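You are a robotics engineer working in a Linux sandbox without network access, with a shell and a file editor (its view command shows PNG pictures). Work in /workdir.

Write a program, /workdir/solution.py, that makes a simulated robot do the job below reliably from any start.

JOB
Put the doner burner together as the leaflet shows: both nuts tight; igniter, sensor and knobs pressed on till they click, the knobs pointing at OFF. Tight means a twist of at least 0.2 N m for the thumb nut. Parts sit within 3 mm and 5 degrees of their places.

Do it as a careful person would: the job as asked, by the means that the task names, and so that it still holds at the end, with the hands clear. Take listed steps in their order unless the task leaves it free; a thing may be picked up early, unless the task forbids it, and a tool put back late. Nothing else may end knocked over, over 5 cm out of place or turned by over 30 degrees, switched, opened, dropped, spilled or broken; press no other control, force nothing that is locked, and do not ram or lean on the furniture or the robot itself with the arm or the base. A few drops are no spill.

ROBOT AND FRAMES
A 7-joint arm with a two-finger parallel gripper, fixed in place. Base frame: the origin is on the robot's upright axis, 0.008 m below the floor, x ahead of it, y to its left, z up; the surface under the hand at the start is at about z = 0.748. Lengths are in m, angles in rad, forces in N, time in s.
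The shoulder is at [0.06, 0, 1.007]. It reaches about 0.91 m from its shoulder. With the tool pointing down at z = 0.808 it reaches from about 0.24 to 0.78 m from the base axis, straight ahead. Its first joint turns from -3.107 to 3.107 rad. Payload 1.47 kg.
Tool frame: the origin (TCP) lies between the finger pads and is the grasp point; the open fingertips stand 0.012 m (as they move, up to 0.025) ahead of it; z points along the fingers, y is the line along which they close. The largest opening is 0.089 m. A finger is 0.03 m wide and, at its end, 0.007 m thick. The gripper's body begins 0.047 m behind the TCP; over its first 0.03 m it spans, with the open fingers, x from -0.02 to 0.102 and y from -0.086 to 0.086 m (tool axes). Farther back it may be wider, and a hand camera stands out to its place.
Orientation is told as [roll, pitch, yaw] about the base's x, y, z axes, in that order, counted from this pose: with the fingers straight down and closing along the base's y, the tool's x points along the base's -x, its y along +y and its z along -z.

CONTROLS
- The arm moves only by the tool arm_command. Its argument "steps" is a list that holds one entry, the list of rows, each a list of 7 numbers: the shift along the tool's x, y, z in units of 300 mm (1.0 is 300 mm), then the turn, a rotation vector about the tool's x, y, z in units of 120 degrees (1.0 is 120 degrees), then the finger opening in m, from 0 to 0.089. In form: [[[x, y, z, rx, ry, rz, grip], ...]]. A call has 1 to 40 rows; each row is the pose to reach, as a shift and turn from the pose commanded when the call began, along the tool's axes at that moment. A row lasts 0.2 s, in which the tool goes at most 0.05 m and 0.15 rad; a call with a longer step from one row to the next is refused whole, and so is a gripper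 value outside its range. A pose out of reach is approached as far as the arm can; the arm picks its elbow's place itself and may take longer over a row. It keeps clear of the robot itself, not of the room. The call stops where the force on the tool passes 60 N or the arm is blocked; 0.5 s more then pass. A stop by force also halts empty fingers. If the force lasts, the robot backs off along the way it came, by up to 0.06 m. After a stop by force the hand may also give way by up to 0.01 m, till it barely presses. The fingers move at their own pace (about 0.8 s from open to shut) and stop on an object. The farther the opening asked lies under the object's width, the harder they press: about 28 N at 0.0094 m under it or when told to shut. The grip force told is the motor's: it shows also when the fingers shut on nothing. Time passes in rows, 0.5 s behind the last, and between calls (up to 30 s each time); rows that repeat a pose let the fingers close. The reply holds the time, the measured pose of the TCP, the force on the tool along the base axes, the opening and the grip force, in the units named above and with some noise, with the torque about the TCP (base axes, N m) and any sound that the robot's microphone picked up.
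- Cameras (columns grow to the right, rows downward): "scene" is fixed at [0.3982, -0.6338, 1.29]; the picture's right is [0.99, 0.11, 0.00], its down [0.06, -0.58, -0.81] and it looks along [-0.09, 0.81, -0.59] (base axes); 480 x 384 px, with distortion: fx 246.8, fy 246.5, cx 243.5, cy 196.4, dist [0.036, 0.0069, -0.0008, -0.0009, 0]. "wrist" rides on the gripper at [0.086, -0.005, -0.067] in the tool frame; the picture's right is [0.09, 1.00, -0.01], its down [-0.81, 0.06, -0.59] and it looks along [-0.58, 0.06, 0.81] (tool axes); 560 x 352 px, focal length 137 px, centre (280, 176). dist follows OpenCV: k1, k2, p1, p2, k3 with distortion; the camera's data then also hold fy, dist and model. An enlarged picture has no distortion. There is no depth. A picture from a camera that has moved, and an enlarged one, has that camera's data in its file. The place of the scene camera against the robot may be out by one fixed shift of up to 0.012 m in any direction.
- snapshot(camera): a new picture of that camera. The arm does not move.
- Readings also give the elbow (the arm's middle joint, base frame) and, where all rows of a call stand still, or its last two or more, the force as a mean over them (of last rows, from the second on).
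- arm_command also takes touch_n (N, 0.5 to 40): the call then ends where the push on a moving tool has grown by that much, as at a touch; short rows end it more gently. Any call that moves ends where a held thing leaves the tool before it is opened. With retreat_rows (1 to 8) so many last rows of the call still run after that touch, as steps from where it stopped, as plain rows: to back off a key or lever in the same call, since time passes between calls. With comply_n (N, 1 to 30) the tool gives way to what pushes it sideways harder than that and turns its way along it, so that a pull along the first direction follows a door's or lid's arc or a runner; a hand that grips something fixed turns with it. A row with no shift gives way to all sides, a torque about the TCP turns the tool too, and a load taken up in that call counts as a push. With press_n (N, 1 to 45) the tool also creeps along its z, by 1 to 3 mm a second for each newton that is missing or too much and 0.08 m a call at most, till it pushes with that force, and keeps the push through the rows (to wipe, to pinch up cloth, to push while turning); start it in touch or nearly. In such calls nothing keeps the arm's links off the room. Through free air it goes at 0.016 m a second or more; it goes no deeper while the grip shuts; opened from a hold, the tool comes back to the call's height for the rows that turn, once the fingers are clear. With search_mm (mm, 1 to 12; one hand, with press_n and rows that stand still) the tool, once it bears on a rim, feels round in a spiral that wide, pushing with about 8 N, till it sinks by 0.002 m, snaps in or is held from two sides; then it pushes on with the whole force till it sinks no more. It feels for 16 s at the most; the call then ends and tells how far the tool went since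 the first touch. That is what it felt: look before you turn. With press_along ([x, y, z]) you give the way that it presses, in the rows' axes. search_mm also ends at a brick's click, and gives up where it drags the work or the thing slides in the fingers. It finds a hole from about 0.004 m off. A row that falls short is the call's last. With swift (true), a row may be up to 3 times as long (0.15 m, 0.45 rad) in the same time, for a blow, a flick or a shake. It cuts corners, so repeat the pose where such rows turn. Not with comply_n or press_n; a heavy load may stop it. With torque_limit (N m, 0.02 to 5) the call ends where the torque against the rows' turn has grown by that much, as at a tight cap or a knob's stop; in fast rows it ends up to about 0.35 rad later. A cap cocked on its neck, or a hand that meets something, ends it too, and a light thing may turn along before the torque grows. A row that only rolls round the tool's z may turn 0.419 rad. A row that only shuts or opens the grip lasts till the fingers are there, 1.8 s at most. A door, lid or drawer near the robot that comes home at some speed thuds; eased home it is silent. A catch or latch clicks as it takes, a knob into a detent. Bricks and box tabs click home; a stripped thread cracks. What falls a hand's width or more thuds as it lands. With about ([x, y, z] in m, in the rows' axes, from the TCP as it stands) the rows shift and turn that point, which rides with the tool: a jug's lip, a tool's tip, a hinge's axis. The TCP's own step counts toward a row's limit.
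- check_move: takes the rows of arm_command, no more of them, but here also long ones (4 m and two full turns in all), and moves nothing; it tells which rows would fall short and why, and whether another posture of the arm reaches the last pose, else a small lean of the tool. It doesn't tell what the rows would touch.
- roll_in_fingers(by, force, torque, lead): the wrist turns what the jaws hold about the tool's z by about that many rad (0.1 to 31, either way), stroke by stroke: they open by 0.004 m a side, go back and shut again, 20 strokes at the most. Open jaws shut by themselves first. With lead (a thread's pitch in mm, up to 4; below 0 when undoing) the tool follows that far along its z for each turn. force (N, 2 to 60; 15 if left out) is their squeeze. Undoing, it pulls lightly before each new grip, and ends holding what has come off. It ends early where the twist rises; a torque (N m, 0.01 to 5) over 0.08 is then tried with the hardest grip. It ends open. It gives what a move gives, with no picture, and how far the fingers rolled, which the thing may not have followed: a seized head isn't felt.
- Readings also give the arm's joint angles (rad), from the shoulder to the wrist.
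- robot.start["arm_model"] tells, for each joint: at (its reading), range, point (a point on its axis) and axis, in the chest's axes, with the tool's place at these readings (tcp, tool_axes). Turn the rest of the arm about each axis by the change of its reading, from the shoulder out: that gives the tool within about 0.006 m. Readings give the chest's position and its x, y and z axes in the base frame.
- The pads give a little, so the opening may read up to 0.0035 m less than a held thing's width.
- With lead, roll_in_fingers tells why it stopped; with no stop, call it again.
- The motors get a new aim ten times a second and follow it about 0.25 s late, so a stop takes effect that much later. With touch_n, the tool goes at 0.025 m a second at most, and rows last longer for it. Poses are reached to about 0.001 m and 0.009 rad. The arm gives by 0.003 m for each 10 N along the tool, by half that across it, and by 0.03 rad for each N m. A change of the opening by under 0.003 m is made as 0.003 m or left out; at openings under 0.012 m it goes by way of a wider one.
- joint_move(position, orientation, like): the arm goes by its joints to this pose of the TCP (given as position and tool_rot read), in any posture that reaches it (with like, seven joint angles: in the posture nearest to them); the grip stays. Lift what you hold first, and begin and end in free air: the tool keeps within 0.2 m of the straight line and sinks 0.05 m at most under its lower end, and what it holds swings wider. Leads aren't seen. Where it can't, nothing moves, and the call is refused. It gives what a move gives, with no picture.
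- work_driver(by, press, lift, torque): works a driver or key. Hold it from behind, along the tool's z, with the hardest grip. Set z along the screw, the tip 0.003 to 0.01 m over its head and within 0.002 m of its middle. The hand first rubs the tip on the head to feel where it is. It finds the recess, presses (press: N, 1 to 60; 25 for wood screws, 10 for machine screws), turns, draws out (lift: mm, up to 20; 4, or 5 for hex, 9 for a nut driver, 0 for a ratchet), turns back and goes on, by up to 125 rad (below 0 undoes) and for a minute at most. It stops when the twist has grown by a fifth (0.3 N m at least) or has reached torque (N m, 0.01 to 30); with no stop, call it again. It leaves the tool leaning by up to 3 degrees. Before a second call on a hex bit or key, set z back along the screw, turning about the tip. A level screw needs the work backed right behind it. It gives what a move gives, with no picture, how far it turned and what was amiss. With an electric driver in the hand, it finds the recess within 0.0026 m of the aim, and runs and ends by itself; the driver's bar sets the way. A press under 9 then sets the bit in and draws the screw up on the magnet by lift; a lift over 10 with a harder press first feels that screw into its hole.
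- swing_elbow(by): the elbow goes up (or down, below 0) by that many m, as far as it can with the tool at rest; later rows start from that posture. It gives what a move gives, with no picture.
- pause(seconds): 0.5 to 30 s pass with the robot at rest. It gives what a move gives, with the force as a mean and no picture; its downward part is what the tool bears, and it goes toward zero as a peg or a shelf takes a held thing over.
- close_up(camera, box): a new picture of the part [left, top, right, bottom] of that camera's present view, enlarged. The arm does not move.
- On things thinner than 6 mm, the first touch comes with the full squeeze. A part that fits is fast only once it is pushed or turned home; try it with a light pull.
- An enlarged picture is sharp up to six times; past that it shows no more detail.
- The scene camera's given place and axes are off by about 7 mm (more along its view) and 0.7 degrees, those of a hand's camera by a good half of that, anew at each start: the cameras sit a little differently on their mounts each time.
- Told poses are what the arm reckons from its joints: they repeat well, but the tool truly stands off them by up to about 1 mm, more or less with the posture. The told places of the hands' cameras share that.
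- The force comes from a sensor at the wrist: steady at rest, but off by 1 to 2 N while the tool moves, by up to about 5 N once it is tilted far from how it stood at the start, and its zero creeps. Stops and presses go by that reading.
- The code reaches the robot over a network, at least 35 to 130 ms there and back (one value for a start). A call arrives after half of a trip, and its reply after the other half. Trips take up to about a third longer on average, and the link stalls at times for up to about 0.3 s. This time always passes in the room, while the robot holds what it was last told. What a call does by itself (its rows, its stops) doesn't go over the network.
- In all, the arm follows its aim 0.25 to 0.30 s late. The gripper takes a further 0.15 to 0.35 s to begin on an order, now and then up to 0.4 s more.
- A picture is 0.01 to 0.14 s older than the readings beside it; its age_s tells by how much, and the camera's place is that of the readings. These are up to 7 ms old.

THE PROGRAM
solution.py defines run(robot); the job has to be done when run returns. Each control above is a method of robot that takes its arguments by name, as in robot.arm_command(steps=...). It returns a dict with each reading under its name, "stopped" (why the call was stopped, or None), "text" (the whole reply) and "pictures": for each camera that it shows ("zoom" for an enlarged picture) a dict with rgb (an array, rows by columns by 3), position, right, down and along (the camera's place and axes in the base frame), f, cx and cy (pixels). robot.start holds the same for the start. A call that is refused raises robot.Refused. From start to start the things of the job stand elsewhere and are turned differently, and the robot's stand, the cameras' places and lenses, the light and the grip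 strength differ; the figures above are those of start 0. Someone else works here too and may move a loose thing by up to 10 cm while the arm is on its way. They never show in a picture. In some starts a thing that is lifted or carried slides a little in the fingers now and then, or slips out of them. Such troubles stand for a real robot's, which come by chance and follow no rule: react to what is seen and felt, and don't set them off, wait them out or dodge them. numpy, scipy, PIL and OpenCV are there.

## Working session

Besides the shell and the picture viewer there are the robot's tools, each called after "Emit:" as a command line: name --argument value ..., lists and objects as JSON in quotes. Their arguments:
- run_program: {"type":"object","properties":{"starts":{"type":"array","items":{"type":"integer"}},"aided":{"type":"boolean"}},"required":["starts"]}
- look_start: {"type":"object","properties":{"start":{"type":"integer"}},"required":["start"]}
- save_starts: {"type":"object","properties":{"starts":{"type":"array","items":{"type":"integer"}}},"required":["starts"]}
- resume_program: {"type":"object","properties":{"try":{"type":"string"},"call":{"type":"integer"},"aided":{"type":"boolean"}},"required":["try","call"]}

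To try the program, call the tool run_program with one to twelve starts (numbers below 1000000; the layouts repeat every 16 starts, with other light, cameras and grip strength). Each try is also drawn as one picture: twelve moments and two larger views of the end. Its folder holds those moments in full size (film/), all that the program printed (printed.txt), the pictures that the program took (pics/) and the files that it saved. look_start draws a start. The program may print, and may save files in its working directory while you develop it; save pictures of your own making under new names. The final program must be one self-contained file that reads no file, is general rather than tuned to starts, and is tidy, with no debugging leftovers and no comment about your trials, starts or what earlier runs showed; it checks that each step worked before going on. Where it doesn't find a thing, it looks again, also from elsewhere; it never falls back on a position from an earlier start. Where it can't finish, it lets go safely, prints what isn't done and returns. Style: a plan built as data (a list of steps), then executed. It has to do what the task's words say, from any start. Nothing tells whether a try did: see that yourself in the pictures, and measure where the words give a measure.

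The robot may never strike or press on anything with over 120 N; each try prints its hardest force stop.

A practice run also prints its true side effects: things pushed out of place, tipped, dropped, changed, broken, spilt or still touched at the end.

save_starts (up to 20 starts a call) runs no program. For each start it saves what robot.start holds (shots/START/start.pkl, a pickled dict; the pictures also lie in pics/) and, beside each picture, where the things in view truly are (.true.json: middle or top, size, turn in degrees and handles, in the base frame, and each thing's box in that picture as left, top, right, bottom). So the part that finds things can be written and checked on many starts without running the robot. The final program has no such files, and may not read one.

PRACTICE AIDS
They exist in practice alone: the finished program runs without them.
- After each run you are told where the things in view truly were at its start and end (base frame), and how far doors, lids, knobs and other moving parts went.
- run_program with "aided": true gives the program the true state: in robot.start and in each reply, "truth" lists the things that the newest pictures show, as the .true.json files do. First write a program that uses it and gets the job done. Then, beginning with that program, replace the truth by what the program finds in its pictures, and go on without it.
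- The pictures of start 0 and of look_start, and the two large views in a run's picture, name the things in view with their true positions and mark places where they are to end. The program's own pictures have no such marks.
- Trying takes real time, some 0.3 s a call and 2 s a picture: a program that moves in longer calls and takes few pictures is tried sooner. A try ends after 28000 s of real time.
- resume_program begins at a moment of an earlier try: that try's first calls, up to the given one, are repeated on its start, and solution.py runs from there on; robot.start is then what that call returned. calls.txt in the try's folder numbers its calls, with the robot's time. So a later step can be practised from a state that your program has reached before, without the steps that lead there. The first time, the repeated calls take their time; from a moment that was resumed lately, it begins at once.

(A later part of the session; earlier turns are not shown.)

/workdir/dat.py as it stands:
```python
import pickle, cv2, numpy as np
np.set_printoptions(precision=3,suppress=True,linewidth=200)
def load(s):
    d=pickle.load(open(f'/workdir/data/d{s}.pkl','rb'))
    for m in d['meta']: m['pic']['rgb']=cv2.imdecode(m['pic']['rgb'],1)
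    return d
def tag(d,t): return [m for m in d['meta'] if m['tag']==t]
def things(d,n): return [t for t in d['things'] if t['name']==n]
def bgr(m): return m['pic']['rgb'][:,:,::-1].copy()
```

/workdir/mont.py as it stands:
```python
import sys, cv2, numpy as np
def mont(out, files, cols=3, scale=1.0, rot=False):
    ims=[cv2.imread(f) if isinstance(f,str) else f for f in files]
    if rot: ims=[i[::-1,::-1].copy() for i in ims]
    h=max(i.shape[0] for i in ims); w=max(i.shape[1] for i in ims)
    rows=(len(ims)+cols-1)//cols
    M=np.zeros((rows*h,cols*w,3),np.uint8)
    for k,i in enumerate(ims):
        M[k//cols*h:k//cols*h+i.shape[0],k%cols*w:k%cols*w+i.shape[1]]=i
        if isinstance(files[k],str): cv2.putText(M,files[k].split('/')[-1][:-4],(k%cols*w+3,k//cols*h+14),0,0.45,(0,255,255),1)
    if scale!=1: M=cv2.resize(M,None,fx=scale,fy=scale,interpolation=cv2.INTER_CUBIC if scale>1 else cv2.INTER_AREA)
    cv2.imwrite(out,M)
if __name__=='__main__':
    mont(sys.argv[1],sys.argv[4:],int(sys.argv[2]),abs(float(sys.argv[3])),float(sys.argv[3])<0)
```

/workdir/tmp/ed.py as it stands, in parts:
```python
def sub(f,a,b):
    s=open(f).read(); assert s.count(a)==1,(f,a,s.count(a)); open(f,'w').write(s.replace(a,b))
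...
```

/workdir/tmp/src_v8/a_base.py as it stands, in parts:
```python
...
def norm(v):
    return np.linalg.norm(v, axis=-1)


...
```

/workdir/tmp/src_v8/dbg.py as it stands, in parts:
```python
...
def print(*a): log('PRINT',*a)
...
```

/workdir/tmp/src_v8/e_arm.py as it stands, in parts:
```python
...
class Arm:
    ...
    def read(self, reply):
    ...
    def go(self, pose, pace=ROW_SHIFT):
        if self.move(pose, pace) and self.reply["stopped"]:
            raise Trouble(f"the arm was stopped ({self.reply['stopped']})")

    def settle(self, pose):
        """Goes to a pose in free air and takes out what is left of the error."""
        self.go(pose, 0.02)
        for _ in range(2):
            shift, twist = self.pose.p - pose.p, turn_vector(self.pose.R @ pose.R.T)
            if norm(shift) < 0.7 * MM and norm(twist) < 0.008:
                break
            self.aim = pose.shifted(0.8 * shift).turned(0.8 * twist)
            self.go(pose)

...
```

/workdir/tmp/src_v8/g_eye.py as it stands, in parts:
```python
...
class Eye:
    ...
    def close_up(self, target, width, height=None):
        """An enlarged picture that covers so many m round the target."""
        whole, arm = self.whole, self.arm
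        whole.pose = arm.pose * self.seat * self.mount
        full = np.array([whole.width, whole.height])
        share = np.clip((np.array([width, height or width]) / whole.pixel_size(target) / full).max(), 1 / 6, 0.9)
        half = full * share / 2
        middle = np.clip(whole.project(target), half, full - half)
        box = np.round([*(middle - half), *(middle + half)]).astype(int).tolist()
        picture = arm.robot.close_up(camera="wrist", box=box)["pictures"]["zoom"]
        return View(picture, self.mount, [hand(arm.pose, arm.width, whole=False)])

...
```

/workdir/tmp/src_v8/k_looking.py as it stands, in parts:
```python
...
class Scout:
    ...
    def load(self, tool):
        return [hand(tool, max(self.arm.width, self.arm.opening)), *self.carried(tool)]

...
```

```bash
cd /workdir && cat src/f_search.py src/i_grasps.py; cat src/dbg.py; cat tmp/b17.py; cat sm
```

```text
# ---------------------------------------------------------------- searching pictures for things

@dataclass(frozen=True)
class Looks:
    """What a kind looks like. Tones are brightness, warmth and greenness against the table's."""
    low: tuple
    high: tuple
    swatches: np.ndarray    # points of the shape that have such a tone
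    cell: float             # the grain of the search
    period: float           # the turn about its axis after which it looks the same; 0 if it is round

    def likeness(self, tone):
        outside = np.maximum(np.maximum(self.low - tone, tone - self.high), 0) / [0.15, 0.05, 0.05]
        return np.exp(-(outside ** 2).sum(-1))


def patch(xs, ys, zs):
    return np.stack(np.meshgrid(xs, ys, zs), -1).reshape(-1, 3)


PROBE_SWATCHES = patch([-2, 2], [-2, 2], [18, 24, 30])
LOOKS = {
    "case": Looks((-3, -1, -1), (-0.15, 1, 1), np.vstack([patch(range(-125, 126, 50), [25, 45], 0),
                                                          patch(range(-45, 46, 10), [-62, -34], 0)]), 0.004, 2 * np.pi),
    "board": Looks((-0.5, 0.4, -0.3), (0.7, 1.1, 0.3), patch(range(-100, 101, 50), [-60, 0, 60], 8), 0.004, 2 * np.pi),
    "rest": Looks((-0.8, 0.35, -0.3), (0.9, 1.2, 0.3), patch([-105, 105], range(-30, 31, 10), 14), 0.003, np.pi),
    "guard": Looks((-0.6, 0.05, -0.2), (2, 0.5, 0.2), patch([-168, -156, 156, 168], [-18, 18], 8), 0.003, np.pi),
    "tile": Looks((-0.2, 0.05, -0.2), (2, 0.75, 0.2), patch([-24, -8, 8, 24], [-14, 0, 14], 6), 0.002, np.pi),
    "igniter": Looks((-0.6, 0.05, -0.2), (2, 0.62, 0.15), PROBE_SWATCHES, 0.001, 0),
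    "sensor": Looks((-1.6, 0.78, -0.5), (0.1, 3.2, 0.45), PROBE_SWATCHES, 0.001, 0),
    "spacer": Looks((-3, -0.3, -0.3), (-0.45, 0.75, 0.3), patch([-4, 4], [-4, 4], [8, 14]), 0.001, 0),
    "nut": Looks((-1.0, 0.15, -0.05), (2, 2.5, 0.7), ring_samples(0, 0, 11, 9, 5)[:, :3], 0.001, 0),
    "knob": Looks((-3, 0.0, -0.3), (0.1, 0.5, 0.3), ring_samples(0, 0, 8, 13, 7)[:, :3], 0.002, 2 * np.pi),
}


def tones(view, blur):
    red, green, blue = np.moveaxis(np.log(cv2.GaussianBlur(view.rgb, (0, 0), blur) + 10), -1, 0)
    bright = (red + green + blue) / 3
    return np.dstack([bright - np.median(bright), red - blue, green - (red + blue) / 2])


class Sheet:
    """Views laid flat onto the level z, as a grid of tones."""

    def __init__(self, views, z, cell):
        corners = np.vstack([v.onto_level(patch([0, v.width], [0, v.height], 0)[:, :2], z) for v in views])
        low, high = np.clip([corners.min(0), corners.max(0)], [0.0, -1.0, 0], [1.1, 1.0, 2])
        axes = [np.arange(low[i], high[i] + 2 * cell, cell) for i in (0, 1)]
        self.points = np.stack(np.meshgrid(*axes, z, indexing="ij"), -1)[:, :, 0]
        self.z, self.cell = z, cell
        self.tones = np.zeros(self.points.shape, np.float32)
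        off_centre = np.full(self.points.shape[:2], np.inf)
        for view in views:
            pixels = view.project(self.points)
            offset = np.abs(pixels / [view.width, view.height] - 0.5).max(-1)
            better = (offset < off_centre) & (offset < 0.5)
            better[better] = view.sees(self.points[better])
            if better.any():
                blur = 0.4 * cell / np.median(view.pixel_size(self.points[better]))
                self.tones[better] = sample(tones(view, blur), pixels[better])
                off_centre[better] = offset[better]
        self.seen = np.isfinite(off_centre)

    @cached_property
    def grain(self):
        """The way that edges run, as complex numbers of twice their angle, up to 1 in size."""
        dx, dy = (ndimage.gaussian_filter(self.tones, (0.6, 0.6, 0), order) for order in ((1, 0, 0), (0, 1, 0)))
        way = ndimage.gaussian_filter(((dy - 1j * dx) ** 2).sum(-1), 0.7)
        size = ndimage.gaussian_filter((dx ** 2 + dy ** 2).sum(-1), 0.7)
        return (way / (size + 0.03 ** 2) * ndimage.binary_erosion(self.seen, iterations=3)).astype(np.complex64)

    def likeness(self, looks, table_tone):
        return (looks.likeness(self.tones - table_tone) * self.seen).astype(np.float32)

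    def shadow(self, points, eye):
        """Where the points appear on the sheet."""
        return eye + (points - eye) * (self.z - eye[2]) / (points[..., 2:] - eye[2])

    def best_place(self, body, eye, spots, likeness):
        """Tries the body's middle at each of the spots (cell numbers). Gives the best score and body."""
        samples = body.shape.visible_edges(body.into(eye))
        samples = samples[::len(samples) // 130 + 1]
        middle = self.shadow(body.middle, eye)

        def cells(local):
            steps = np.round((self.shadow(body.out(local), eye) - middle) / self.cell).astype(int)
            return spots[:, None] + steps[:, 0] * self.seen.shape[1] + steps[:, 1]

        ends = [self.shadow(body.out(samples[:, :3] + t * samples[:, 3:6]), eye) for t in (0, 0.1)]
        way = (unit(ends[1] - ends[0]) @ [1, -1j, 0]).astype(np.complex64) ** 2
        score = (self.grain.take(cells(samples[:, :3]), mode="clip") @ way).real / len(way)
        score *= likeness.take(cells(LOOKS[body.kind].swatches), mode="clip").mean(1)
        shift = self.points.reshape(-1, 3)[spots[score.argmax()]] - middle
        return score.max(), body.at(body.pose.shifted(shift * (eye[2] - body.middle[2]) / (eye[2] - self.z)))

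    def best_turn(self, body, eye, spots, likeness):
        """Like best_place, but also turns the body: coarsely, and finely if that looks promising."""
        def best_among(yaws):
            return best_of(self.best_place(body.at(body.pose.turned(UP * yaw, body.middle)), eye, spots, likeness)
                           for yaw in yaws)

        yaws = yaws_to_try(body.kind, LOOKS[body.kind].period if abs(body.axis[2]) > 0.9 else 2 * np.pi)
        best = best_among(yaws[::3])
        return best_among(yaws) if best[0] > 0.4 and len(yaws) > 1 else best


def resting(kind, scale, R, foot):
    """A body with these axes whose middle is over the point foot and which rests on its level."""
    body = Body(kind, SHAPES[kind], Pose(R=R), scale)
    return body.at(Pose(foot - [*body.middle[:2], body.cloud[:, 2].min()], R))


def yaws_to_try(kind, period):
    step = 1.5 * LOOKS[kind].cell / (SHAPES[kind].radius * MM)
    return np.linspace(0, period, int(period / step) + 1, endpoint=False)


def best_of(scored):
    return max(scored, key=lambda pair: pair[0], default=(0.0, None))


def best_first(scored):
    return sorted(scored, key=lambda pair: -pair[0])


def level_fit(views, body, others=(), size=0.0):
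    """Fits a roughly placed body that stays on its level; it may grow or shrink by about size."""
    looks = LOOKS[body.kind]
    turns = looks.period > 0 or abs(body.axis[2]) < 0.9
    windows = np.geomspace(1 + 2 * looks.cell / MM, 1, 6)
    return fit(views, body, [0.02, 0.02, 0, 0, 0, 0.3 * turns, size], windows, others)


def best_match(views, bodies, others=()):
    return best_of((match(views, body, others), body) for body in bodies)


def pointed(views, knob):
    """The upright knob, turned so that its mark lies on the white stripe."""
    strips = np.stack([patch(x, range(5, 15), 28) for x in (0, -3.6, 3.6)])

    def stripe(view, body):
        image, _ = view.layer(0.7 * MM / view.pixel_size(body.middle))
        middle, *flanks = sample(image, view.project(body.out(strips)))[..., 0].mean(1)
        return middle - max(flanks)

    turned = [knob.at(knob.pose.turned(knob.axis * angle)) for angle in np.arange(0, 2 * np.pi, 0.06)]
    return max(turned, key=lambda body: sum(stripe(view, body) for view in views))


def in_fingers(view, part, tool):
    """Where a held part is, which may have slid down the fingers or tipped between them."""
    pads = tool.out([0, 0, 0.015])

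    def merit(body):
        moved = body.pose * part.pose.inverse()
        slid = np.abs((moved.out(pads) - pads) @ tool.R)
        return match([view], body) - slid @ [40, 0, 8] - 0.7 * norm(turn_vector(moved.R))

    tips = np.linspace(-0.18, 0.18, 13 if part.kind == "guard" else 5)
    starts = [part.at(part.pose.turned(tool.R[:, 1] * tip, pads).shifted(tool.R @ slide * MM))
              for tip in tips for slide in patch([-2.5, 0, 2.5], 0, range(0, 13, 3))]
    spread = [0.0003, 0.001, 0.002, 0.01, 0.03, 0.01, 0]
    return max((fit([view], body, spread, (2.5, 1.5, 1, 0.7), axes=tool.R) for body in starts), key=merit)


def find_large(kind, views, level, table_tone, scales, allowed):
    """The best place on a level for one of the large flat things, with its score."""
    looks = LOOKS[kind]
    sheet = Sheet(views, resting(kind, 1, np.eye(3), UP * level).out(looks.swatches[0])[2], looks.cell)
    likeness = sheet.likeness(looks, table_tone)
    busy = ndimage.uniform_filter(np.abs(sheet.grain), 9) > 0.25
    spots = np.flatnonzero((busy | (likeness > 0.5)) & allowed(sheet.points))
    return best_of(sheet.best_place(resting(kind, scale, turn_z(yaw), UP * level), 100 * UP, spots, likeness)
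                   for scale in scales for yaw in yaws_to_try(kind, looks.period) if len(spots))


def largest_patch(mask):
    labels, _ = ndimage.label(mask)
    return labels == np.bincount(labels.ravel(), minlength=2)[1:].argmax() + 1


def find_leaflet(sheet, table_tone, case):
    """The room that the leaflet takes: it leans back from the front edge of the pale patch behind the case."""
    pale = sheet.likeness(LOOKS["guard"], table_tone) > 0.5
    pale &= (case.into(sheet.points)[..., 1] > 88) & (norm(sheet.points - case.middle) < 0.5)
    points = sheet.points[largest_patch(ndimage.binary_opening(ndimage.binary_closing(pale, iterations=2), iterations=3))]
    if len(points) * sheet.cell ** 2 < 0.01:
        return None
    fronts = []
    for yaw in np.arange(-0.7, 0.7, 0.02):
        R = case.pose.R @ turn_z(yaw)
        local = points @ R
        front = local[local[:, 1] < np.percentile(local[:, 1], 0.5) + 0.02]
        fronts.append((len(front), (R, front.min(0), front.max(0))))
    R, low, high = best_of(fronts)[1]
    shape = Shape([Box(-15, (high[0] - low[0]) / MM + 15, 0, 350, -12, 0)], grain=12)
    return Body("leaflet", shape, Pose(R @ low, R @ turn([1.0, 0, 0])))


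# ---------------------------------------------------------------- choosing grasps

@dataclass(frozen=True, eq=False)
class Hold:
    """A way to hold a part, in its own frame and in mm."""
    width: float
    turns: np.ndarray       # the turns about the part's axis in which it may be taken
    points: np.ndarray      # what the pads should cover, before that turn
    spare: float = -np.inf  # the fingers stay this high above the part's foot; without it the part cannot be put in
    cost: float = 0.0
    line: tuple = (0, 1, 0)     # along which the fingers close, before that turn
    aside: float = 0.0          # how far the fingers keep off the middle
    bank: float = 0.0           # by how much the pads are to turn the part about its x as they close, in rad


def round_hold(width, low, high, *rest):
    return Hold(width, turns(24), patch(0, 0, range(low, high)), *rest)


def end_holds(length):
    return [Hold(length, turns(1), patch(0, 0, length / 2), cost=0.6, line=(0, 0, way)) for way in (1, -1)]


def off_centre(holds):
    """The holds shifted along the pads, for parts that lie close to something."""
    return [replace(hold, aside=aside, cost=hold.cost + abs(aside) / 40)
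            for hold in holds for aside in (-7, 7, -12, 12, -19, 19)]


def side(low, high, half=12):
    return patch(range(-half, half + 1, 3), 0, range(low, high))


PROBE_HOLDS = [round_hold(12, 17, 36, 17), round_hold(12, 26, 35, 3, 0.3), round_hold(12, 14, 34), *end_holds(51)]
HOLDS = {
    "tile": [Hold(45, turns(2), side(6, 13), 5.3), Hold(45, turns(2), side(3, 12)),
             Hold(65, turns(2, np.pi / 2), side(3, 12)),
             Hold(78.5, np.radians([50, -50, 130, -130]), side(3, 12, 6), cost=0.5)],
    "igniter": PROBE_HOLDS,
    "sensor": PROBE_HOLDS,
    "spacer": [round_hold(18, 7, 22, 7), round_hold(18, 12, 22, 1, 0.3), round_hold(18, 8, 22), *end_holds(22)],
    "guard": [Hold(56, turns(2), side(-2 - 3 * abs(n), 8), -4 - 3 * abs(n), 0.2 * abs(n), bank=0.15 * n)
              for n in range(-2, 3)],
    "nut": [round_hold(27.5, 5, 14, 3.5), round_hold(27.5, 5, 13), *end_holds(14)],
    "knob": [Hold(12, turns(2, np.pi / 2), side(15, 27), 13.5), round_hold(38, 3, 11), *end_holds(28)],
}
SHOULDER_HOLD = round_hold(4, 39, 48, 40)
PRESS_HOLDS = {"igniter": SHOULDER_HOLD, "sensor": SHOULDER_HOLD, "knob": HOLDS["knob"][0]}
PITCHES = np.radians([0, 4, -4, 8, -8, 13, -13, 18, -18, 24, -24, 30, -30, 37, -37, 45, -45, 54, -54])
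SET_TILTS = {   # the tilts at which a part may be let go; from the small ones it falls upright
    "tile": [0, 30], "igniter": [0, 90], "sensor": [0, 90], "spacer": [0, 20, 90], "guard": [],
    "nut": [0, 30, 90, 180], "knob": [0, 20, 40, 90, 130, 180]}
MOST_LEAN = 1.0
LEAST_ROOM = 0.0012


@dataclass(frozen=True, eq=False)
class Grasp:
    tool: Pose
    held: Body      # the part in the tool's frame, once it is gripped
    width: float
    opening: float
    cost: float


def grasp_of(part, hold, about, pitch, floor):
    """The grasp that covers most of the hold with the fingers over the floor, if there is any."""
    if hold.bank:
        part = part.at(part.pose.turned(hold.bank * part.pose.R[:, 0], part.middle))
    closing = part.pose.R @ turn_z(about) @ hold.line
    if abs(closing[2]) > 0.3:
        return None
    along = turn(closing * pitch) @ unit(closing * closing[2] - UP)
    R = np.column_stack([np.cross(closing, along), closing, along])
    width = hold.width * part.scale * MM
    points = part.out(hold.points @ turn_z(about).T)
    offsets = patch(hold.aside or range(-14, 15), 0, np.arange(-2, 16, 0.5)) * MM
    tips = points.mean(0) + offsets @ R.T
    corners = tips[:, None] + np.outer([-0.016, 0.016], R[:, 0])
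    free = corners[..., 2].min(1) - (width / 2 + 0.012) * abs(closing[2]) > floor
    free &= part.into(corners)[..., 2].min(1) >= hold.spare
    local = (points - tips[:, None]) @ R
    covered = ((np.abs(local[..., 0]) < 0.0135) & (local[..., 2] < -0.0005)).mean(1) * free
    best = (covered - 8 * np.abs(offsets[:, 0]) - 2 * offsets[:, 2]).argmax()
    if covered[best] < 0.2:
        return None
    tool = Pose(tips[best] - along * tip_depth(width), R)
    return Grasp(tool, part.at(tool.inverse() * part.pose), width, width, hold.cost + 0.5 * (1 - covered[best]))


def lean_of(tool):
    return angle_between(-UP, tool.R[:, 2])


def strain(tool):
    """The cost of a pose for the arm: leaning, rolling and stretching."""
    lean = lean_of(tool)
    if lean > MOST_LEAN or not reachable(tool):
        return np.inf
    return lean + 2 * max(lean - 0.6, 0) ** 2 + 0.02 * roll(tool) ** 2 + 4 * max(stretch(tool) - 0.63, 0)


def crowding(room):
    return np.inf if room < LEAST_ROOM else max(1 - room / 0.009, 0) ** 2


def cheapest(options, further_cost):
    """Options are (cost, thing); further_cost(thing) gives (more cost, result) and is slow."""
    best = (np.inf, None)
    for cost, thing in sorted(options, key=lambda option: option[0]):
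        if cost >= best[0]:
            break
        more, result = further_cost(thing)
        if cost + more < best[0]:
            best = (cost + more, result)
    return best


def least_crowded(options, width, obstacles, slack=0.0):
    """Of (cost, tool pose) options the cheapest in which the fingers can let go, with its cost."""
    return cheapest(options, lambda tool: (crowding(obstacles.room(hand(tool, width + 0.005)) + slack), tool))


def seatings(held, targets, rise, most_tilt):
    """The tool poses, with their costs, that lower the held part by rise onto one of the targets."""
    for target in targets:
        wanted = (target * held.pose.inverse()).shifted(UP * rise)
        if stretch(wanted) < MOST_STRETCH + 0.3 * most_tilt:
            tool = leaned(wanted, target.p + UP * rise)
            tilt = angle_between(tool.R[:, 2], wanted.R[:, 2])
            if tilt <= most_tilt + 1e-6:
                yield strain(tool) + 5 * tilt, tool.shifted(-UP * rise)


def handy(part):
    """Whether the part lies turned so that the wrist can take it on from there."""
    away = heading(bearing(part.middle - SHOULDER))
    if part.axis[2] < 0.7:
        return -0.55 < unit(part.axis * [1, 1, 0]) @ away < 0.2
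    return part.kind != "knob" or part.pose.R[:, 1] @ away > -0.3


def landings(held, width, spot):
    """The tool poses, with their costs, that set the held part down on the spot; upright is best."""
    if abs(held.axis[1]) > 0.9:
        lies = [FINGERS_DOWN @ held.pose.R]
    else:
        tilts = {sign * np.radians(angle) for angle in SET_TILTS[held.kind] for sign in (1, -1)}
        lies = [turn(tilt * held.pose.R[1]) for tilt in tilts]
    for part in (resting(held.kind, held.scale, R, spot) for R in lies):
        tool, tilt = part.pose * held.pose.inverse(), angle_between(part.axis, UP)
        fall = max(spot[2] + MM - hand(tool, width).bottom, 0)
        if lean_of(tool) < MOST_LEAN and fall < 0.012:
            for yaw in np.outer(turns(12), UP):
                if handy(part.at(part.pose.turned(yaw, spot))):
                    turned = tool.turned(yaw, spot).shifted(fall * UP)
                    yield strain(turned) + tilt + 1.5 * tilt ** 2 + 40 * fall, turned


def best_grasp(part, holds, obstacles, release_cost, most_slant=np.pi):
    """The cheapest grasp, counting what release_cost(the part in the tool's frame, width) adds; or None."""
    floor = obstacles.table_z if part.kind == "guard" else max(part.bottom, obstacles.table_z)
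    grasps = [grasp_of(part, hold, about, pitch, floor + 0.002 * (part.axis[2] > 0.7))
              for hold in holds for about in hold.turns for pitch in PITCHES]

    def slant(grasp):
        return angle_between(-grasp.held.axis, UP)

    def further_cost(grasp):
        cost, play = min((crowding(obstacles.room(hand(grasp.tool, grasp.width + play))) + extra, play)
                         for play, extra in ((0.014, 0), (0.009, 0.1), (0.005, 0.4)))
        if np.isfinite(cost):
            cost += sum(angle_off(grasp.tool, tool) + 20 * norm(grasp.tool.p - tool.p) < 0.6 for tool in obstacles.balked)
            cost += release_cost(grasp.held, grasp.width) - slant(grasp)
        return cost, replace(grasp, opening=grasp.width + play)

    options = [(g.cost + strain(g.tool) + slant(g), g) for g in grasps if g and slant(g) < most_slant]
    return cheapest(options, further_cost)[1]


def best_drag(part, obstacles):
    """The pose in which the shut fingers can bear on the part, if any, and the shift that frees it most."""
    outline, top = KDTree(part.cloud[:, :2]), np.append(part.middle[:2], part.top)
    points = obstacles.points[obstacles.points[:, 2] > part.bottom + 0.002]

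    def out_of_reach(shift):
        gaps, _ = outline.query((points - shift)[:, :2])
        too_far = norm((top + shift - SHOULDER)[:2]) - 0.78
        return np.exp(np.append(0.6 * (points[:, 2] - part.bottom) - gaps, too_far) / 0.01).sum()

    shift, options = min(0.025 * heading(turns(24)), key=out_of_reach), []
    for ahead, yaw, lean in product(np.arange(0, 1.4, 0.13), turns(24), 0.79 * np.linspace(0, 1, 8) ** 0.6):
        spot, R = top + ahead * shift, attitude(yaw, outward(top, lean))
        lowest = np.append(np.clip(-10 * R[2, :2], -1, 1) * [0.016, 0.007], tip_depth(0))
        tool = Pose(spot - R @ lowest, R)
        if covers(part, spot, -3) if lean else np.all(np.abs(tool.into(top)[:2]) < [0.011, 0.004]):
            options.append((strain(tool) + 0.75 * ahead + 0.5 * (not covers(part, spot, -5.5)), tool))
    return least_crowded(options, 0, obstacles)[1], shift


# ---- development only
import pickle, time
np.set_printoptions(precision=4,suppress=True,linewidth=200)
_L=open('log.txt','w')
def log(*a): _L.write(' '.join(map(str,a))+'\n'); _L.flush()
_SKIP=('time_s','position','tool_rot','ft_force','ft_torque','grip_width','gripper_force','joint angles','elbow','joints allow','chest','mean force','taken')
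_read=Arm.read
def _rd(s,r):
    import sys
    _read(s,r); ex=[l.split('; the commanded')[0].replace('the force on the tool changed by as much as was asked','TOUCH') for l in r['text'].split('\n') if not l.startswith(_SKIP)]
    f=sys._getframe(1); st=[]
    while f and f.f_code.co_name!='run':
        if f.f_code.co_name not in('follow','w','call','move'): st.append(f.f_code.co_name)
        f=f.f_back
    y,l=yaw_and_lean(s.pose.R); q=r['joint angles']
    log('  t%.1f'%r['time_s'],'<'.join(st[:2]),s.pose.p,'y%.2f l%.2f q3 %.2f q7 %.2f'%(y,norm(l),q[2],q[6]),'F',s.force.round(1),'T',s.torque,'w%.1f %.0f'%(s.width*1000,r['gripper_force']),*ex)
    return r
Arm.read=_rd
VIEWS=[]; TRUTH={}
_cu=Eye.close_up
def _close(s,*a,**k):
    import sys
    v=_cu(s,*a,**k); v.n=len(VIEWS)
    VIEWS.append(1)
    with open('views.pkl','ab') as f: pickle.dump(dict(n=v.n,by=sys._getframe(1).f_code.co_name,t=s.arm.reply['time_s'],png=cv2.imencode('.png',v.rgb.astype('u1'))[1],f=v.f,c=v.centre+0.5,p=v.told.p,R=v.told.R,mount=(s.mount.p,s.mount.R),tool=(s.arm.pose.p,s.arm.pose.R),w=s.arm.width,truth=TRUTH.get('last')),f)
    return v
Eye.close_up=_close
class Spy:
    def __init__(s,r): s._r=r
    def __getattr__(s,n):
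        f=getattr(s._r,n)
        if n not in('close_up','snapshot'): return f
        def w(**k):
            r=f(**k); TRUTH['last']=r.get('truth'); return r
        return w

def print(*a): log('PRINT',*a)
def _d(b):
    return None if b is None else '%s%s yaw%.0f tilt%.0f'%(b.kind,b.middle,np.degrees(bearing(b.pose.R[:,0])),np.degrees(angle_between(b.axis,UP)))
_NM={'tile':'burner tile','spacer':'spacer','nut':'thumb nut','knob':'gas knob','igniter':'spark igniter','sensor':'flame sensor','guard':'burner guard','case':'burner case'}
def _t(b):
    T=[t for t in TRUTH.get('last') or [] if t['name']==_NM.get(b.kind)]
    if not T: return ''
    t=min(T,key=lambda t:norm(t['centre']-b.middle)); return 'TRUE d%s yaw%d tilt%d'%(((t['centre']-b.middle)*1000).round(1),t['yaw'],t['tilt'])
_match=match
def match(views,body,others=()):
    import sys
    m=_match(views,body,others); f=sys._getframe(1)
    if f.f_code.co_name[0]!='<' and f.f_code.co_name not in('merit','recognise'): log('    match',f.f_code.co_name,'v%s'%[v.n for v in views][-2:],'%.2f'%m,_d(body),_t(body))
    return m
def _wrap(cls,name,pre=None,post=None):
    f=getattr(cls,name)
    def w(s,*a,**k):
        if pre: log(*pre(s,*a,**k))
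        r=f(s,*a,**k)
        if post: log(*post(s,r,*a,**k))
        return r
    setattr(cls,name,w)
_T0=time.process_time()
_wrap(Fitter,'do',lambda s,st:('STEP',st.name,'cpu%.0f'%(time.process_time()-_T0)))
_wrap(Scene,'recognise',None,lambda s,r,V,g:('  RECOG',{'check':'check'}.get(__import__('sys')._getframe(2).f_code.co_name,'inspect'),'v%s'%[v.n for v in V],_d(g),'->',_d(r[1]),'%.2f'%r[0],_t(r[1])))
_wrap(Fitter,'check',None,lambda s,r,st:('  CHECKED',st.name,'%.1f'%r))
_wrap(Strokes,'turn',None,lambda s,r,l,tw,p:('  TWIST' if tw>0.2 else '  stroke',tw,r,'%.1f'%s.turned))
_wrap(Fitter,'pick',lambda s,p,g:('  PICK',_d(p),'lean%.0f roll%.1f play%.0f'%(np.degrees(angle_between(-UP,g.tool.R[:,2])),roll(g.tool),1000*(g.opening-g.width))))
_wrap(Fitter,'set_down',lambda s,*a:('  SETDOWN',s.held.kind))
_run=run
def run(robot):
    import traceback
    try: _run(Spy(robot))
    except Exception: log('CRASH',traceback.format_exc())
    log('END')
_wrap(Fitter,'drag',lambda s,p:('PRINT DRAG',_d(p)))
_wrap(Fitter,'sight_rest',None,lambda s,r:('  REST',_d(s.scene.rest),[(t['centre'],t['yaw']) for t in TRUTH.get('last') or [] if t['name']=='guard rest']))
"""replay RECOG lines with the current recognise; scene from truth"""
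import os; os.environ['OMP_NUM_THREADS']='1'; os.environ['OPENBLAS_NUM_THREADS']='1'
import sys,re; sys.path.insert(0,'/workdir')
from lib import *
from multiprocessing import Pool
cv2.setNumThreads(1)
np.set_printoptions(precision=1,suppress=True,linewidth=200)
only=os.environ.get('K'); hard=os.environ.get('HARD')
def setup(scene,vs,kind,p):
    t=true_near(vs,kind,p); T={(u['name'],*np.round(u['centre'],2)):u for u in truths(vs)}.values()
    if t and norm(t['centre']-p)>0.09: t=None
    scene.loose=[body_at(scene,NAMES[u['name']],u) for u in T if NAMES[u['name']] in HOLDS and (not t or norm(np.subtract(u['centre'],t['centre']))>0.005)]
    c=true_near(vs,'case',p)
    if c: scene.case=scene.case.at(scene.case.pose.shifted((c['centre']-scene.case.middle)*[1,1,0]))
    return t
def one(run):
    V=views_of(run); scene=scene_of(run,V); out=[]; S=[]
    for l in open(f'runs/{run}/log.txt'):
        m=re.search(r'RECOG \w+ v\[(\d+), (\d+)\] (\w+)\[(.*?)\] yaw(\S+) tilt\S+ -> (\S+)',l)
        if not m or only and m[3] not in only: continue
        vs=[V[int(m[1])],V[int(m[2])]]; kind=m[3]; p=np.array(m[4].split(),float)
        t=setup(scene,vs,kind,p); g=body_at(scene,kind,dict(centre=p,yaw=float(m[5])))
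        easy=t and t['tilt']<3 and norm(t['centre']-p)<0.006
        if hard and easy: continue
        t0=time.time(); sc,r=scene.recognise(vs,g); dt=time.time()-t0
        if not t or sc<0.3: out.append(f"{run} {m[1]} {kind} true {t and (t['centre']-p)*1000} tilt {t and t['tilt']} found {sc or 0:.2f} {dt:.0f}s"); continue
        e=(t['centre']-r.middle)*1000; tl=np.degrees(angle_between(r.axis,UP))
        if easy: S.append((kind,sc*100,dt))
        if norm(e)>3 or min(abs(tl-x) for x in [t['tilt']]+[180-t['tilt']]*(kind in('tile','spacer')))>2.5+2*(not easy) or sc<0.64: out.append(f"{run} {m[1]} {kind} {sc:.2f} e{e} tilt {tl:.0f}/{t['tilt']} off {norm(t['centre']-p)*1000:.0f} {dt:.0f}s")
    return out,S
if __name__=='__main__':
  R={}
  with Pool(2) as p:
    for out,S in p.imap(one,[a.split('/')[-1] for a in sys.argv[1:]]):
        if out: print('\n'.join(out),flush=True)
        for k,*x in S: R.setdefault(k,[]).append(x)
  for k,v in R.items(): print(k,len(v),np.min(v,0),np.median(v,0),np.max(v,0))
#!/bin/sh
# summary of a run number
for d in /workdir/runs/$1_start*; do echo "== $d $(grep -c STEP $d/log.txt) steps"; grep -E "PRINT|CRASH|SETDOWN|Error|line [0-9]+" $d/log.txt | cut -c1-220; grep TWIST $d/log.txt | awk '{printf "%s", substr($3,1,1)} END {print ""}'; done
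```

```bash
cd /workdir && cat lib.py | head -70; ls runs | grep 037; cat > tmp/age.py <<'E'
import pickle,sys,numpy as np
from scipy.spatial.transform import Rotation as Ro
for d in sys.argv[1:]:
    f=open(d+'/views.pkl','rb'); V=[]
    while True:
        try: V.append(pickle.load(f))
        except EOFError: break
    S=[]
    for v in V:
        p,R=v['tool']; S.append([*(R.T@(v['p']-p)*1000),*(Ro.from_matrix(R.T@v['R']).as_rotvec()*1000)])
    S=np.array(S); D=S[:,:3]-np.median(S[:,:3],0); n=np.linalg.norm(D,axis=1)
    print(d,len(V),np.percentile(n,[50,90,99,100]).round(2),[ (i,V[i]['by'],n[i].round(2)) for i in np.argsort(-n)[:5]])
    for i in (117,118,132,133):
        if i<len(V): print('   ',i,V[i]['by'],D[i].round(2))
E
python3 tmp/age.py runs/037_start114* runs/037_start118*
```

```text
"""offline helpers: exec source pieces, draw overlays"""
import sys, glob, time, json
from dat import *
from mont import mont
for _f in sorted(glob.glob('/workdir/src/[a-y]_*.py')): exec(compile(open(_f).read(),_f,'exec'))
def draw(view,bodies,others=(),k=2,crop=None,found=False):
    im=cv2.resize(np.clip(view.rgb,0,255).astype('u1')[:,:,::-1],None,fx=k,fy=k,interpolation=cv2.INTER_CUBIC).copy()
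    for b in bodies:
        e=find_edges(view,b,0.8*MM,[o for o in others if o is not b])
        for p,w in zip(e.pixels,e.weights):
            x,y=np.round((p+0.5)*k-0.5).astype(int); im[y:y+1+(k>1),x:x+1+(k>1)]=(0,255,0) if w>0.4 else (0,0,255)
    if crop:
        c=((view.project(bodies[0].middle)+0.5)*k).astype(int); h=int(crop/view.pixel_size(bodies[0].middle)*k/2)
        im=cv2.getRectSubPix(im,(2*h,2*h),(float(c[0]),float(c[1])))
    return im
def sq(im,n): return cv2.resize(im,(n,n),interpolation=cv2.INTER_AREA if im.shape[0]>n else cv2.INTER_CUBIC)
from scipy.spatial import cKDTree
def _all(shape,eye): return np.vstack([shape.fixed,shape.marks]+[e for s in shape.solids for e in s.contour(eye,shape.step)])[:,:3]
def dims_step(make,D,free,groups,window,spread):
    """groups: list of (views, body); one Gauss-Newton step of shape dims, eliminating each group's pose (spread: 7 or 13 with mount)"""
    base=make(D); pert=[make({**D,k:D[k]+1e-4}) for k in free]
    H=np.eye(len(free))*1e-2; g=np.zeros(len(free)); n=len(spread)
    for views,b in groups:
        b=replace(b,shape=base); Js=[];Es=[];Ws=[]
        for v in views:
            e=find_edges(v,b,window*MM)
            if len(e.local)==0: continue
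            eye=b.into(v.pose.p); A=_all(base,eye); idx=cKDTree(A).query(e.local)[1]
            r=edge_errors(v,b,e); J=[]
            for sh in pert:
                B=_all(sh,eye)
                loc=B[idx] if len(B)==len(A) else e.local
                J.append((edge_errors(v,b,replace(e,local=loc))-r)/1e-4)
            for d in np.eye(13)[:n]*1e-6:
                J.append((edge_errors(v,displaced(b,d),e,v.pose*Pose(d[7:10],turn(d[10:])))-r)/1e-6)
            tol=np.maximum(0.3*window*MM,0.4*e.sizes)
            Js.append(np.array(J).T);Es.append(r);Ws.append(e.weights/(1+(r/tol)**2)/(3*tol)**2)
        J=np.vstack(Js);r=np.concatenate(Es);w=np.concatenate(Ws)
        A=(J.T*w)@J; a=J.T@(w*r); m=len(free)
        C=A[m:,m:]+np.diag(1/np.maximum(spread,1e-9)**2)
        H+=A[:m,:m]-A[:m,m:]@np.linalg.solve(C,A[m:,:m]); g+=a[:m]-A[:m,m:]@np.linalg.solve(C,a[m:])
    st=-np.linalg.solve(H,g)
    return {**D,**{k:D[k]+1.3*s for k,s in zip(free,st)}}
def showD(D): print({k:round(float(v),2) for k,v in D.items()})

def calib(s):
    c=pickle.load(open('/workdir/tmp/cal.pkl','rb'))[s]; return Pose(c[0],c[1])
def true_body(kind,shape,t,sc):
    return Body(kind,shape,Pose(np.array([*t['centre'][:2],t['foot_top_z'][0]]),turn_z(np.radians(t['yaw']))),sc)

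def rundir(s): return sorted(glob.glob(f'/workdir/runs/*_start{s}'))[-1] if isinstance(s,int) else '/workdir/runs/'+s
def views_of(s,mount=None):
    out=[]
    with open(rundir(s)+'/views.pkl','rb') as f:
        while True:
            try: d=pickle.load(f)
            except EOFError: return out
            R=d['R']; v=View(dict(rgb=cv2.imdecode(d['png'],1),f=d['f'],cx=d['c'][0],cy=d['c'][1],position=d['p'],right=R[:,0],down=R[:,1],along=R[:,2]),mount or Pose(*d['mount']),[hand(Pose(*d['tool']),d['w'],False)])
            v.n,v.by,v.t,v.truth,v.tool,v.w=d['n'],d['by'],d['t'],d['truth'],Pose(*d['tool']),d['w']; out.append(v)
NAMES={'burner tile':'tile','spacer':'spacer','thumb nut':'nut','gas knob':'knob','spark igniter':'igniter','flame sensor':'sensor','parts board':'board','burner guard':'guard','guard rest':'rest','burner case':'case','burner leaflet':'leaflet'}
def truths(V): return list({(t['name'],*t['centre']):t for v in V for t in v.truth or []}.values())
def mosaic(V,z,cell=0.002,bodies=()):
    global tones
    old=tones; tones=lambda v,b:cv2.GaussianBlur(v.rgb,(0,0),b); S=Sheet(V,z,cell); tones=old
    im=S.tones[:,:,::-1].astype('u1').copy()
    for b in bodies:
        if b is None: continue
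        ij=np.round((b.cloud-S.points[0,0])[:,1::-1]/cell).astype('i4'); cv2.polylines(im,[cv2.convexHull(ij)],True,(0,255,0))
    return im[::-1,::-1].copy()
def img(v): return v.rgb[:,:,::-1].astype('u1')
037_start108
037_start109
037_start110
037_start111
037_start112
037_start113
037_start114
037_start115
037_start116
037_start117
037_start118
037_start119
runs/037_start114 162 [0.33 0.83 1.57 1.88] [(np.int64(117), 'two_views', np.float64(1.88)), (np.int64(71), 'sight_held', np.float64(1.61)), (np.int64(116), 'sight_case', np.float64(1.55)), (np.int64(16), 'finger_view', np.float64(1.52)), (np.int64(15), 'calibrate_on', np.float64(1.39))]
    117 two_views [ 0.88  1.65 -0.22]
    118 two_views [ 0.03 -0.03  0.08]
    132 two_views [0.43 0.69 0.17]
    133 two_views [-0.31  0.2  -0.1 ]
runs/037_start118 157 [0.34 0.75 1.59 1.64] [(np.int64(103), 'sight_held', np.float64(1.64)), (np.int64(52), 'sight_case', np.float64(1.62)), (np.int64(134), 'sight_case', np.float64(1.58)), (np.int64(82), 'two_views', np.float64(1.18)), (np.int64(133), 'two_views', np.float64(1.08))]
    117 pick [-0.21 -0.24  0.05]
    118 sight_case [ 0.   -0.08  0.12]
    132 two_views [-0.17  0.2  -0.34]
    133 two_views [ 0.45  0.58 -0.79]
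```

```bash
cd /workdir && cat tmp/ed.py | head -20 && python3 - <<'E'
exec(open('/workdir/tmp/ed.py').read())
sub('/workdir/src/e_arm.py','''    def settle(self, pose):
        """Goes to a pose in free air and takes out what is left of the error."""
        self.go(pose, 0.02)
        for _ in range(2):
''','''    def come_to_rest(self):
        """Lets the arm, which follows its aim late, get there."""
        self.read(self.robot.pause(seconds=0.5))

    def settle(self, pose):
        """Goes to a pose in free air and takes out what is left of the error."""
        self.go(pose, 0.02)
        for _ in range(2):
            self.come_to_rest()
''')
sub('/workdir/src/g_eye.py','''        whole, arm = self.whole, self.arm
''','''        whole, arm = self.whole, self.arm
        arm.come_to_rest()
''')
E
python3 build.py dbg; cat tmp/gr.py; python3 tmp/gr.py 037
```

```text
def sub(f,a,b):
    s=open(f).read(); assert s.count(a)==1,(f,a,s.count(a)); open(f,'w').write(s.replace(a,b))
def between(f,a,b,new):
    s=open(f).read(); i=s.index(a); j=s.index(b,i) if b else len(s); open(f,'w').write(s[:i]+new+s[j:])
A,B,C,D,E,F,G,H,I,J,K,L,M=sorted(__import__('glob').glob('/workdir/src/[a-y]_*.py'))
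2140 lines
import re,glob,sys,numpy as np
R={}
for d in sorted(sum((glob.glob(f'runs/{r}_start*') for r in sys.argv[1:]),[])):
    started=False
    for l in open(d+'/log.txt'):
        started|=l.startswith('STEP')
        m=re.search(r'RECOG (\w+) v\[(\d+).*-> (\w+)\[.*tilt\d+ (\d\.\d+)',l)
        if m: R.setdefault((m[1] if started else 'survey',m[3]),[]).append((float(m[4]),d[-3:]+':'+m[2]))
        m=re.search(r'match (\w+) v\[(\d+).*?\] (\d\.\d+) (\w+)\[',l)
        if m: R.setdefault((m[1],m[4]),[]).append((float(m[3]),d[-3:]+':'+m[2]))
        m=re.search(r'CHECKED (\w+).* (\S+)$',l)
        if m: R.setdefault(('height',m[1]),[]).append((float(m[2]),d[-3:]))
for k in sorted(R):
    v=sorted(R[k]); print(k,len(v),'med',v[len(v)//2][0],'max',v[-1][0],' '.join('%.2f@%s'%x for x in v[:4]))
('calibrate_on', 'case') 12 med 0.76 max 0.76 0.68@114:25 0.73@116:25 0.74@111:25 0.75@109:25
('check', 'guard') 12 med 0.91 max 0.97 0.82@108:117 0.83@116:118 0.85@118:112 0.90@111:121
('check', 'igniter') 12 med 1.17 max 1.25 1.03@111:87 1.09@115:82 1.10@118:78 1.12@108:76
('check', 'knob') 24 med 1.12 max 1.17 0.79@111:157 0.95@114:149 0.98@111:169 1.01@118:144
('check', 'nut') 48 med 0.96 max 1.02 0.68@118:132 0.76@118:120 0.78@114:137 0.82@114:129
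('check', 'sensor') 12 med 1.08 max 1.13 1.00@118:87 1.05@111:96 1.05@114:89 1.05@115:91
('check', 'spacer') 24 med 1.05 max 1.11 0.97@113:105 0.97@115:108 0.98@112:98 0.98@118:96
('check', 'tile') 49 med 0.98 max 1.12 0.79@112:64 0.85@111:52 0.88@111:60 0.90@112:56
('height', 'guard') 12 med 22.0 max 22.4 21.30@114 21.80@118 21.80@119 21.90@116
('height', 'igniter') 12 med 3.5 max 4.2 3.50@108 3.50@109 3.50@110 3.50@111
('height', 'knob') 24 med 7.0 max 8.7 5.30@114 5.80@117 6.50@110 7.00@108
('height', 'nut') 48 med 36.4 max 40.1 26.80@114 28.90@112 29.30@114 29.40@109
('height', 'sensor') 12 med 3.5 max 4.6 3.50@108 3.50@109 3.50@110 3.50@111
('height', 'spacer') 24 med -0.0 max 1.9 0.00@108 0.00@109 0.00@110 -0.00@110
('height', 'tile') 48 med 0.0 max 1.7 -0.60@114 0.00@108 0.00@109 -0.00@109
('inspect', 'guard') 12 med 1.12 max 1.22 0.89@114:109 0.95@111:116 0.97@108:112 1.05@110:107
('inspect', 'igniter') 13 med 0.93 max 1.11 0.74@111:79 0.81@111:82 0.82@115:77 0.86@112:67
('inspect', 'knob') 34 med 1.07 max 1.17 0.08@111:161 0.34@115:167 0.45@115:161 0.46@115:156
('inspect', 'nut') 25 med 0.99 max 1.04 0.69@114:117 0.90@116:121 0.93@118:115 0.94@109:133
('inspect', 'sensor') 12 med 1.03 max 1.12 0.89@117:80 0.93@108:80 0.95@115:86 0.96@111:91
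('inspect', 'spacer') 30 med 1.05 max 1.1 0.00@109:103 0.00@109:114 0.18@108:101 0.88@111:108
('inspect', 'tile') 59 med 0.99 max 1.11 0.77@110:57 0.78@111:45 0.79@114:39 0.81@112:51
('pick', 'guard') 12 med 0.81 max 0.86 0.75@113:118 0.77@109:127 0.77@115:113 0.77@118:109
('pick', 'igniter') 12 med 0.8 max 0.87 0.70@112:69 0.70@115:79 0.75@117:73 0.79@113:84
('pick', 'knob') 27 med 0.88 max 0.9 0.70@111:154 0.83@111:166 0.84@113:159 0.85@115:171
('pick', 'nut') 24 med 0.85 max 0.87 0.81@115:121 0.83@108:122 0.83@110:117 0.83@114:122
('pick', 'sensor') 12 med 0.87 max 0.89 0.81@118:84 0.84@112:78 0.84@116:90 0.85@108:82
('pick', 'spacer') 27 med 0.92 max 0.93 0.83@112:95 0.87@113:102 0.88@109:108 0.88@115:97
('pick', 'tile') 59 med 0.91 max 0.93 0.72@111:47 0.74@113:48 0.78@114:41 0.82@111:73
('sight_case', 'case') 414 med 0.73 max 0.88 0.52@112:88 0.53@112:124 0.53@118:123 0.56@110:94
('sight_held', 'guard') 12 med 0.74 max 0.77 0.62@115:115 0.67@116:117 0.67@118:111 0.73@108:116
('sight_held', 'igniter') 12 med 0.79 max 0.83 0.50@117:75 0.75@118:77 0.77@108:75 0.77@114:79
('sight_held', 'knob') 25 med 0.91 max 0.94 0.80@111:156 0.85@111:168 0.86@116:149 0.89@115:172
('sight_held', 'nut') 24 med 0.86 max 0.88 0.67@115:123 0.70@109:137 0.74@110:119 0.76@113:128
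('sight_held', 'sensor') 12 med 0.85 max 0.88 0.79@116:92 0.79@117:84 0.82@111:95 0.83@115:90
('sight_held', 'spacer') 24 med 0.8 max 0.89 0.65@117:93 0.66@113:104 0.72@118:95 0.74@108:108
('sight_held', 'tile') 62 med 0.87 max 0.93 0.77@108:67 0.77@113:70 0.78@115:65 0.80@115:73
('sight_rest', 'guard') 12 med 0.63 max 0.8 0.56@109:102 0.58@108:92 0.59@109:98 0.61@109:98
('sight_rest', 'rest') 8 med 0.71 max 0.74 0.46@113:45 0.61@108:92 0.64@115:44 0.69@111:151
('survey', 'guard') 5 med 1.03 max 1.19 0.79@114:29 0.97@108:29 1.03@116:29 1.12@112:29
('survey', 'igniter') 12 med 0.93 max 1.17 0.80@115:35 0.82@112:33 0.84@111:43 0.86@118:35
('survey', 'knob') 11 med 1.07 max 1.16 0.95@118:31 0.95@119:29 1.06@108:33 1.06@113:31
('survey', 'nut') 1 med 1.0 max 1.0 1.00@115:31
('survey', 'sensor') 12 med 0.99 max 1.09 0.85@117:35 0.92@108:35 0.92@115:33 0.95@111:41
('survey', 'spacer') 1 med 1.03 max 1.03 1.03@114:33
('survey', 'tile') 10 med 0.75 max 1.09 0.48@111:33 0.50@111:37 0.57@111:31 0.64@111:39
```

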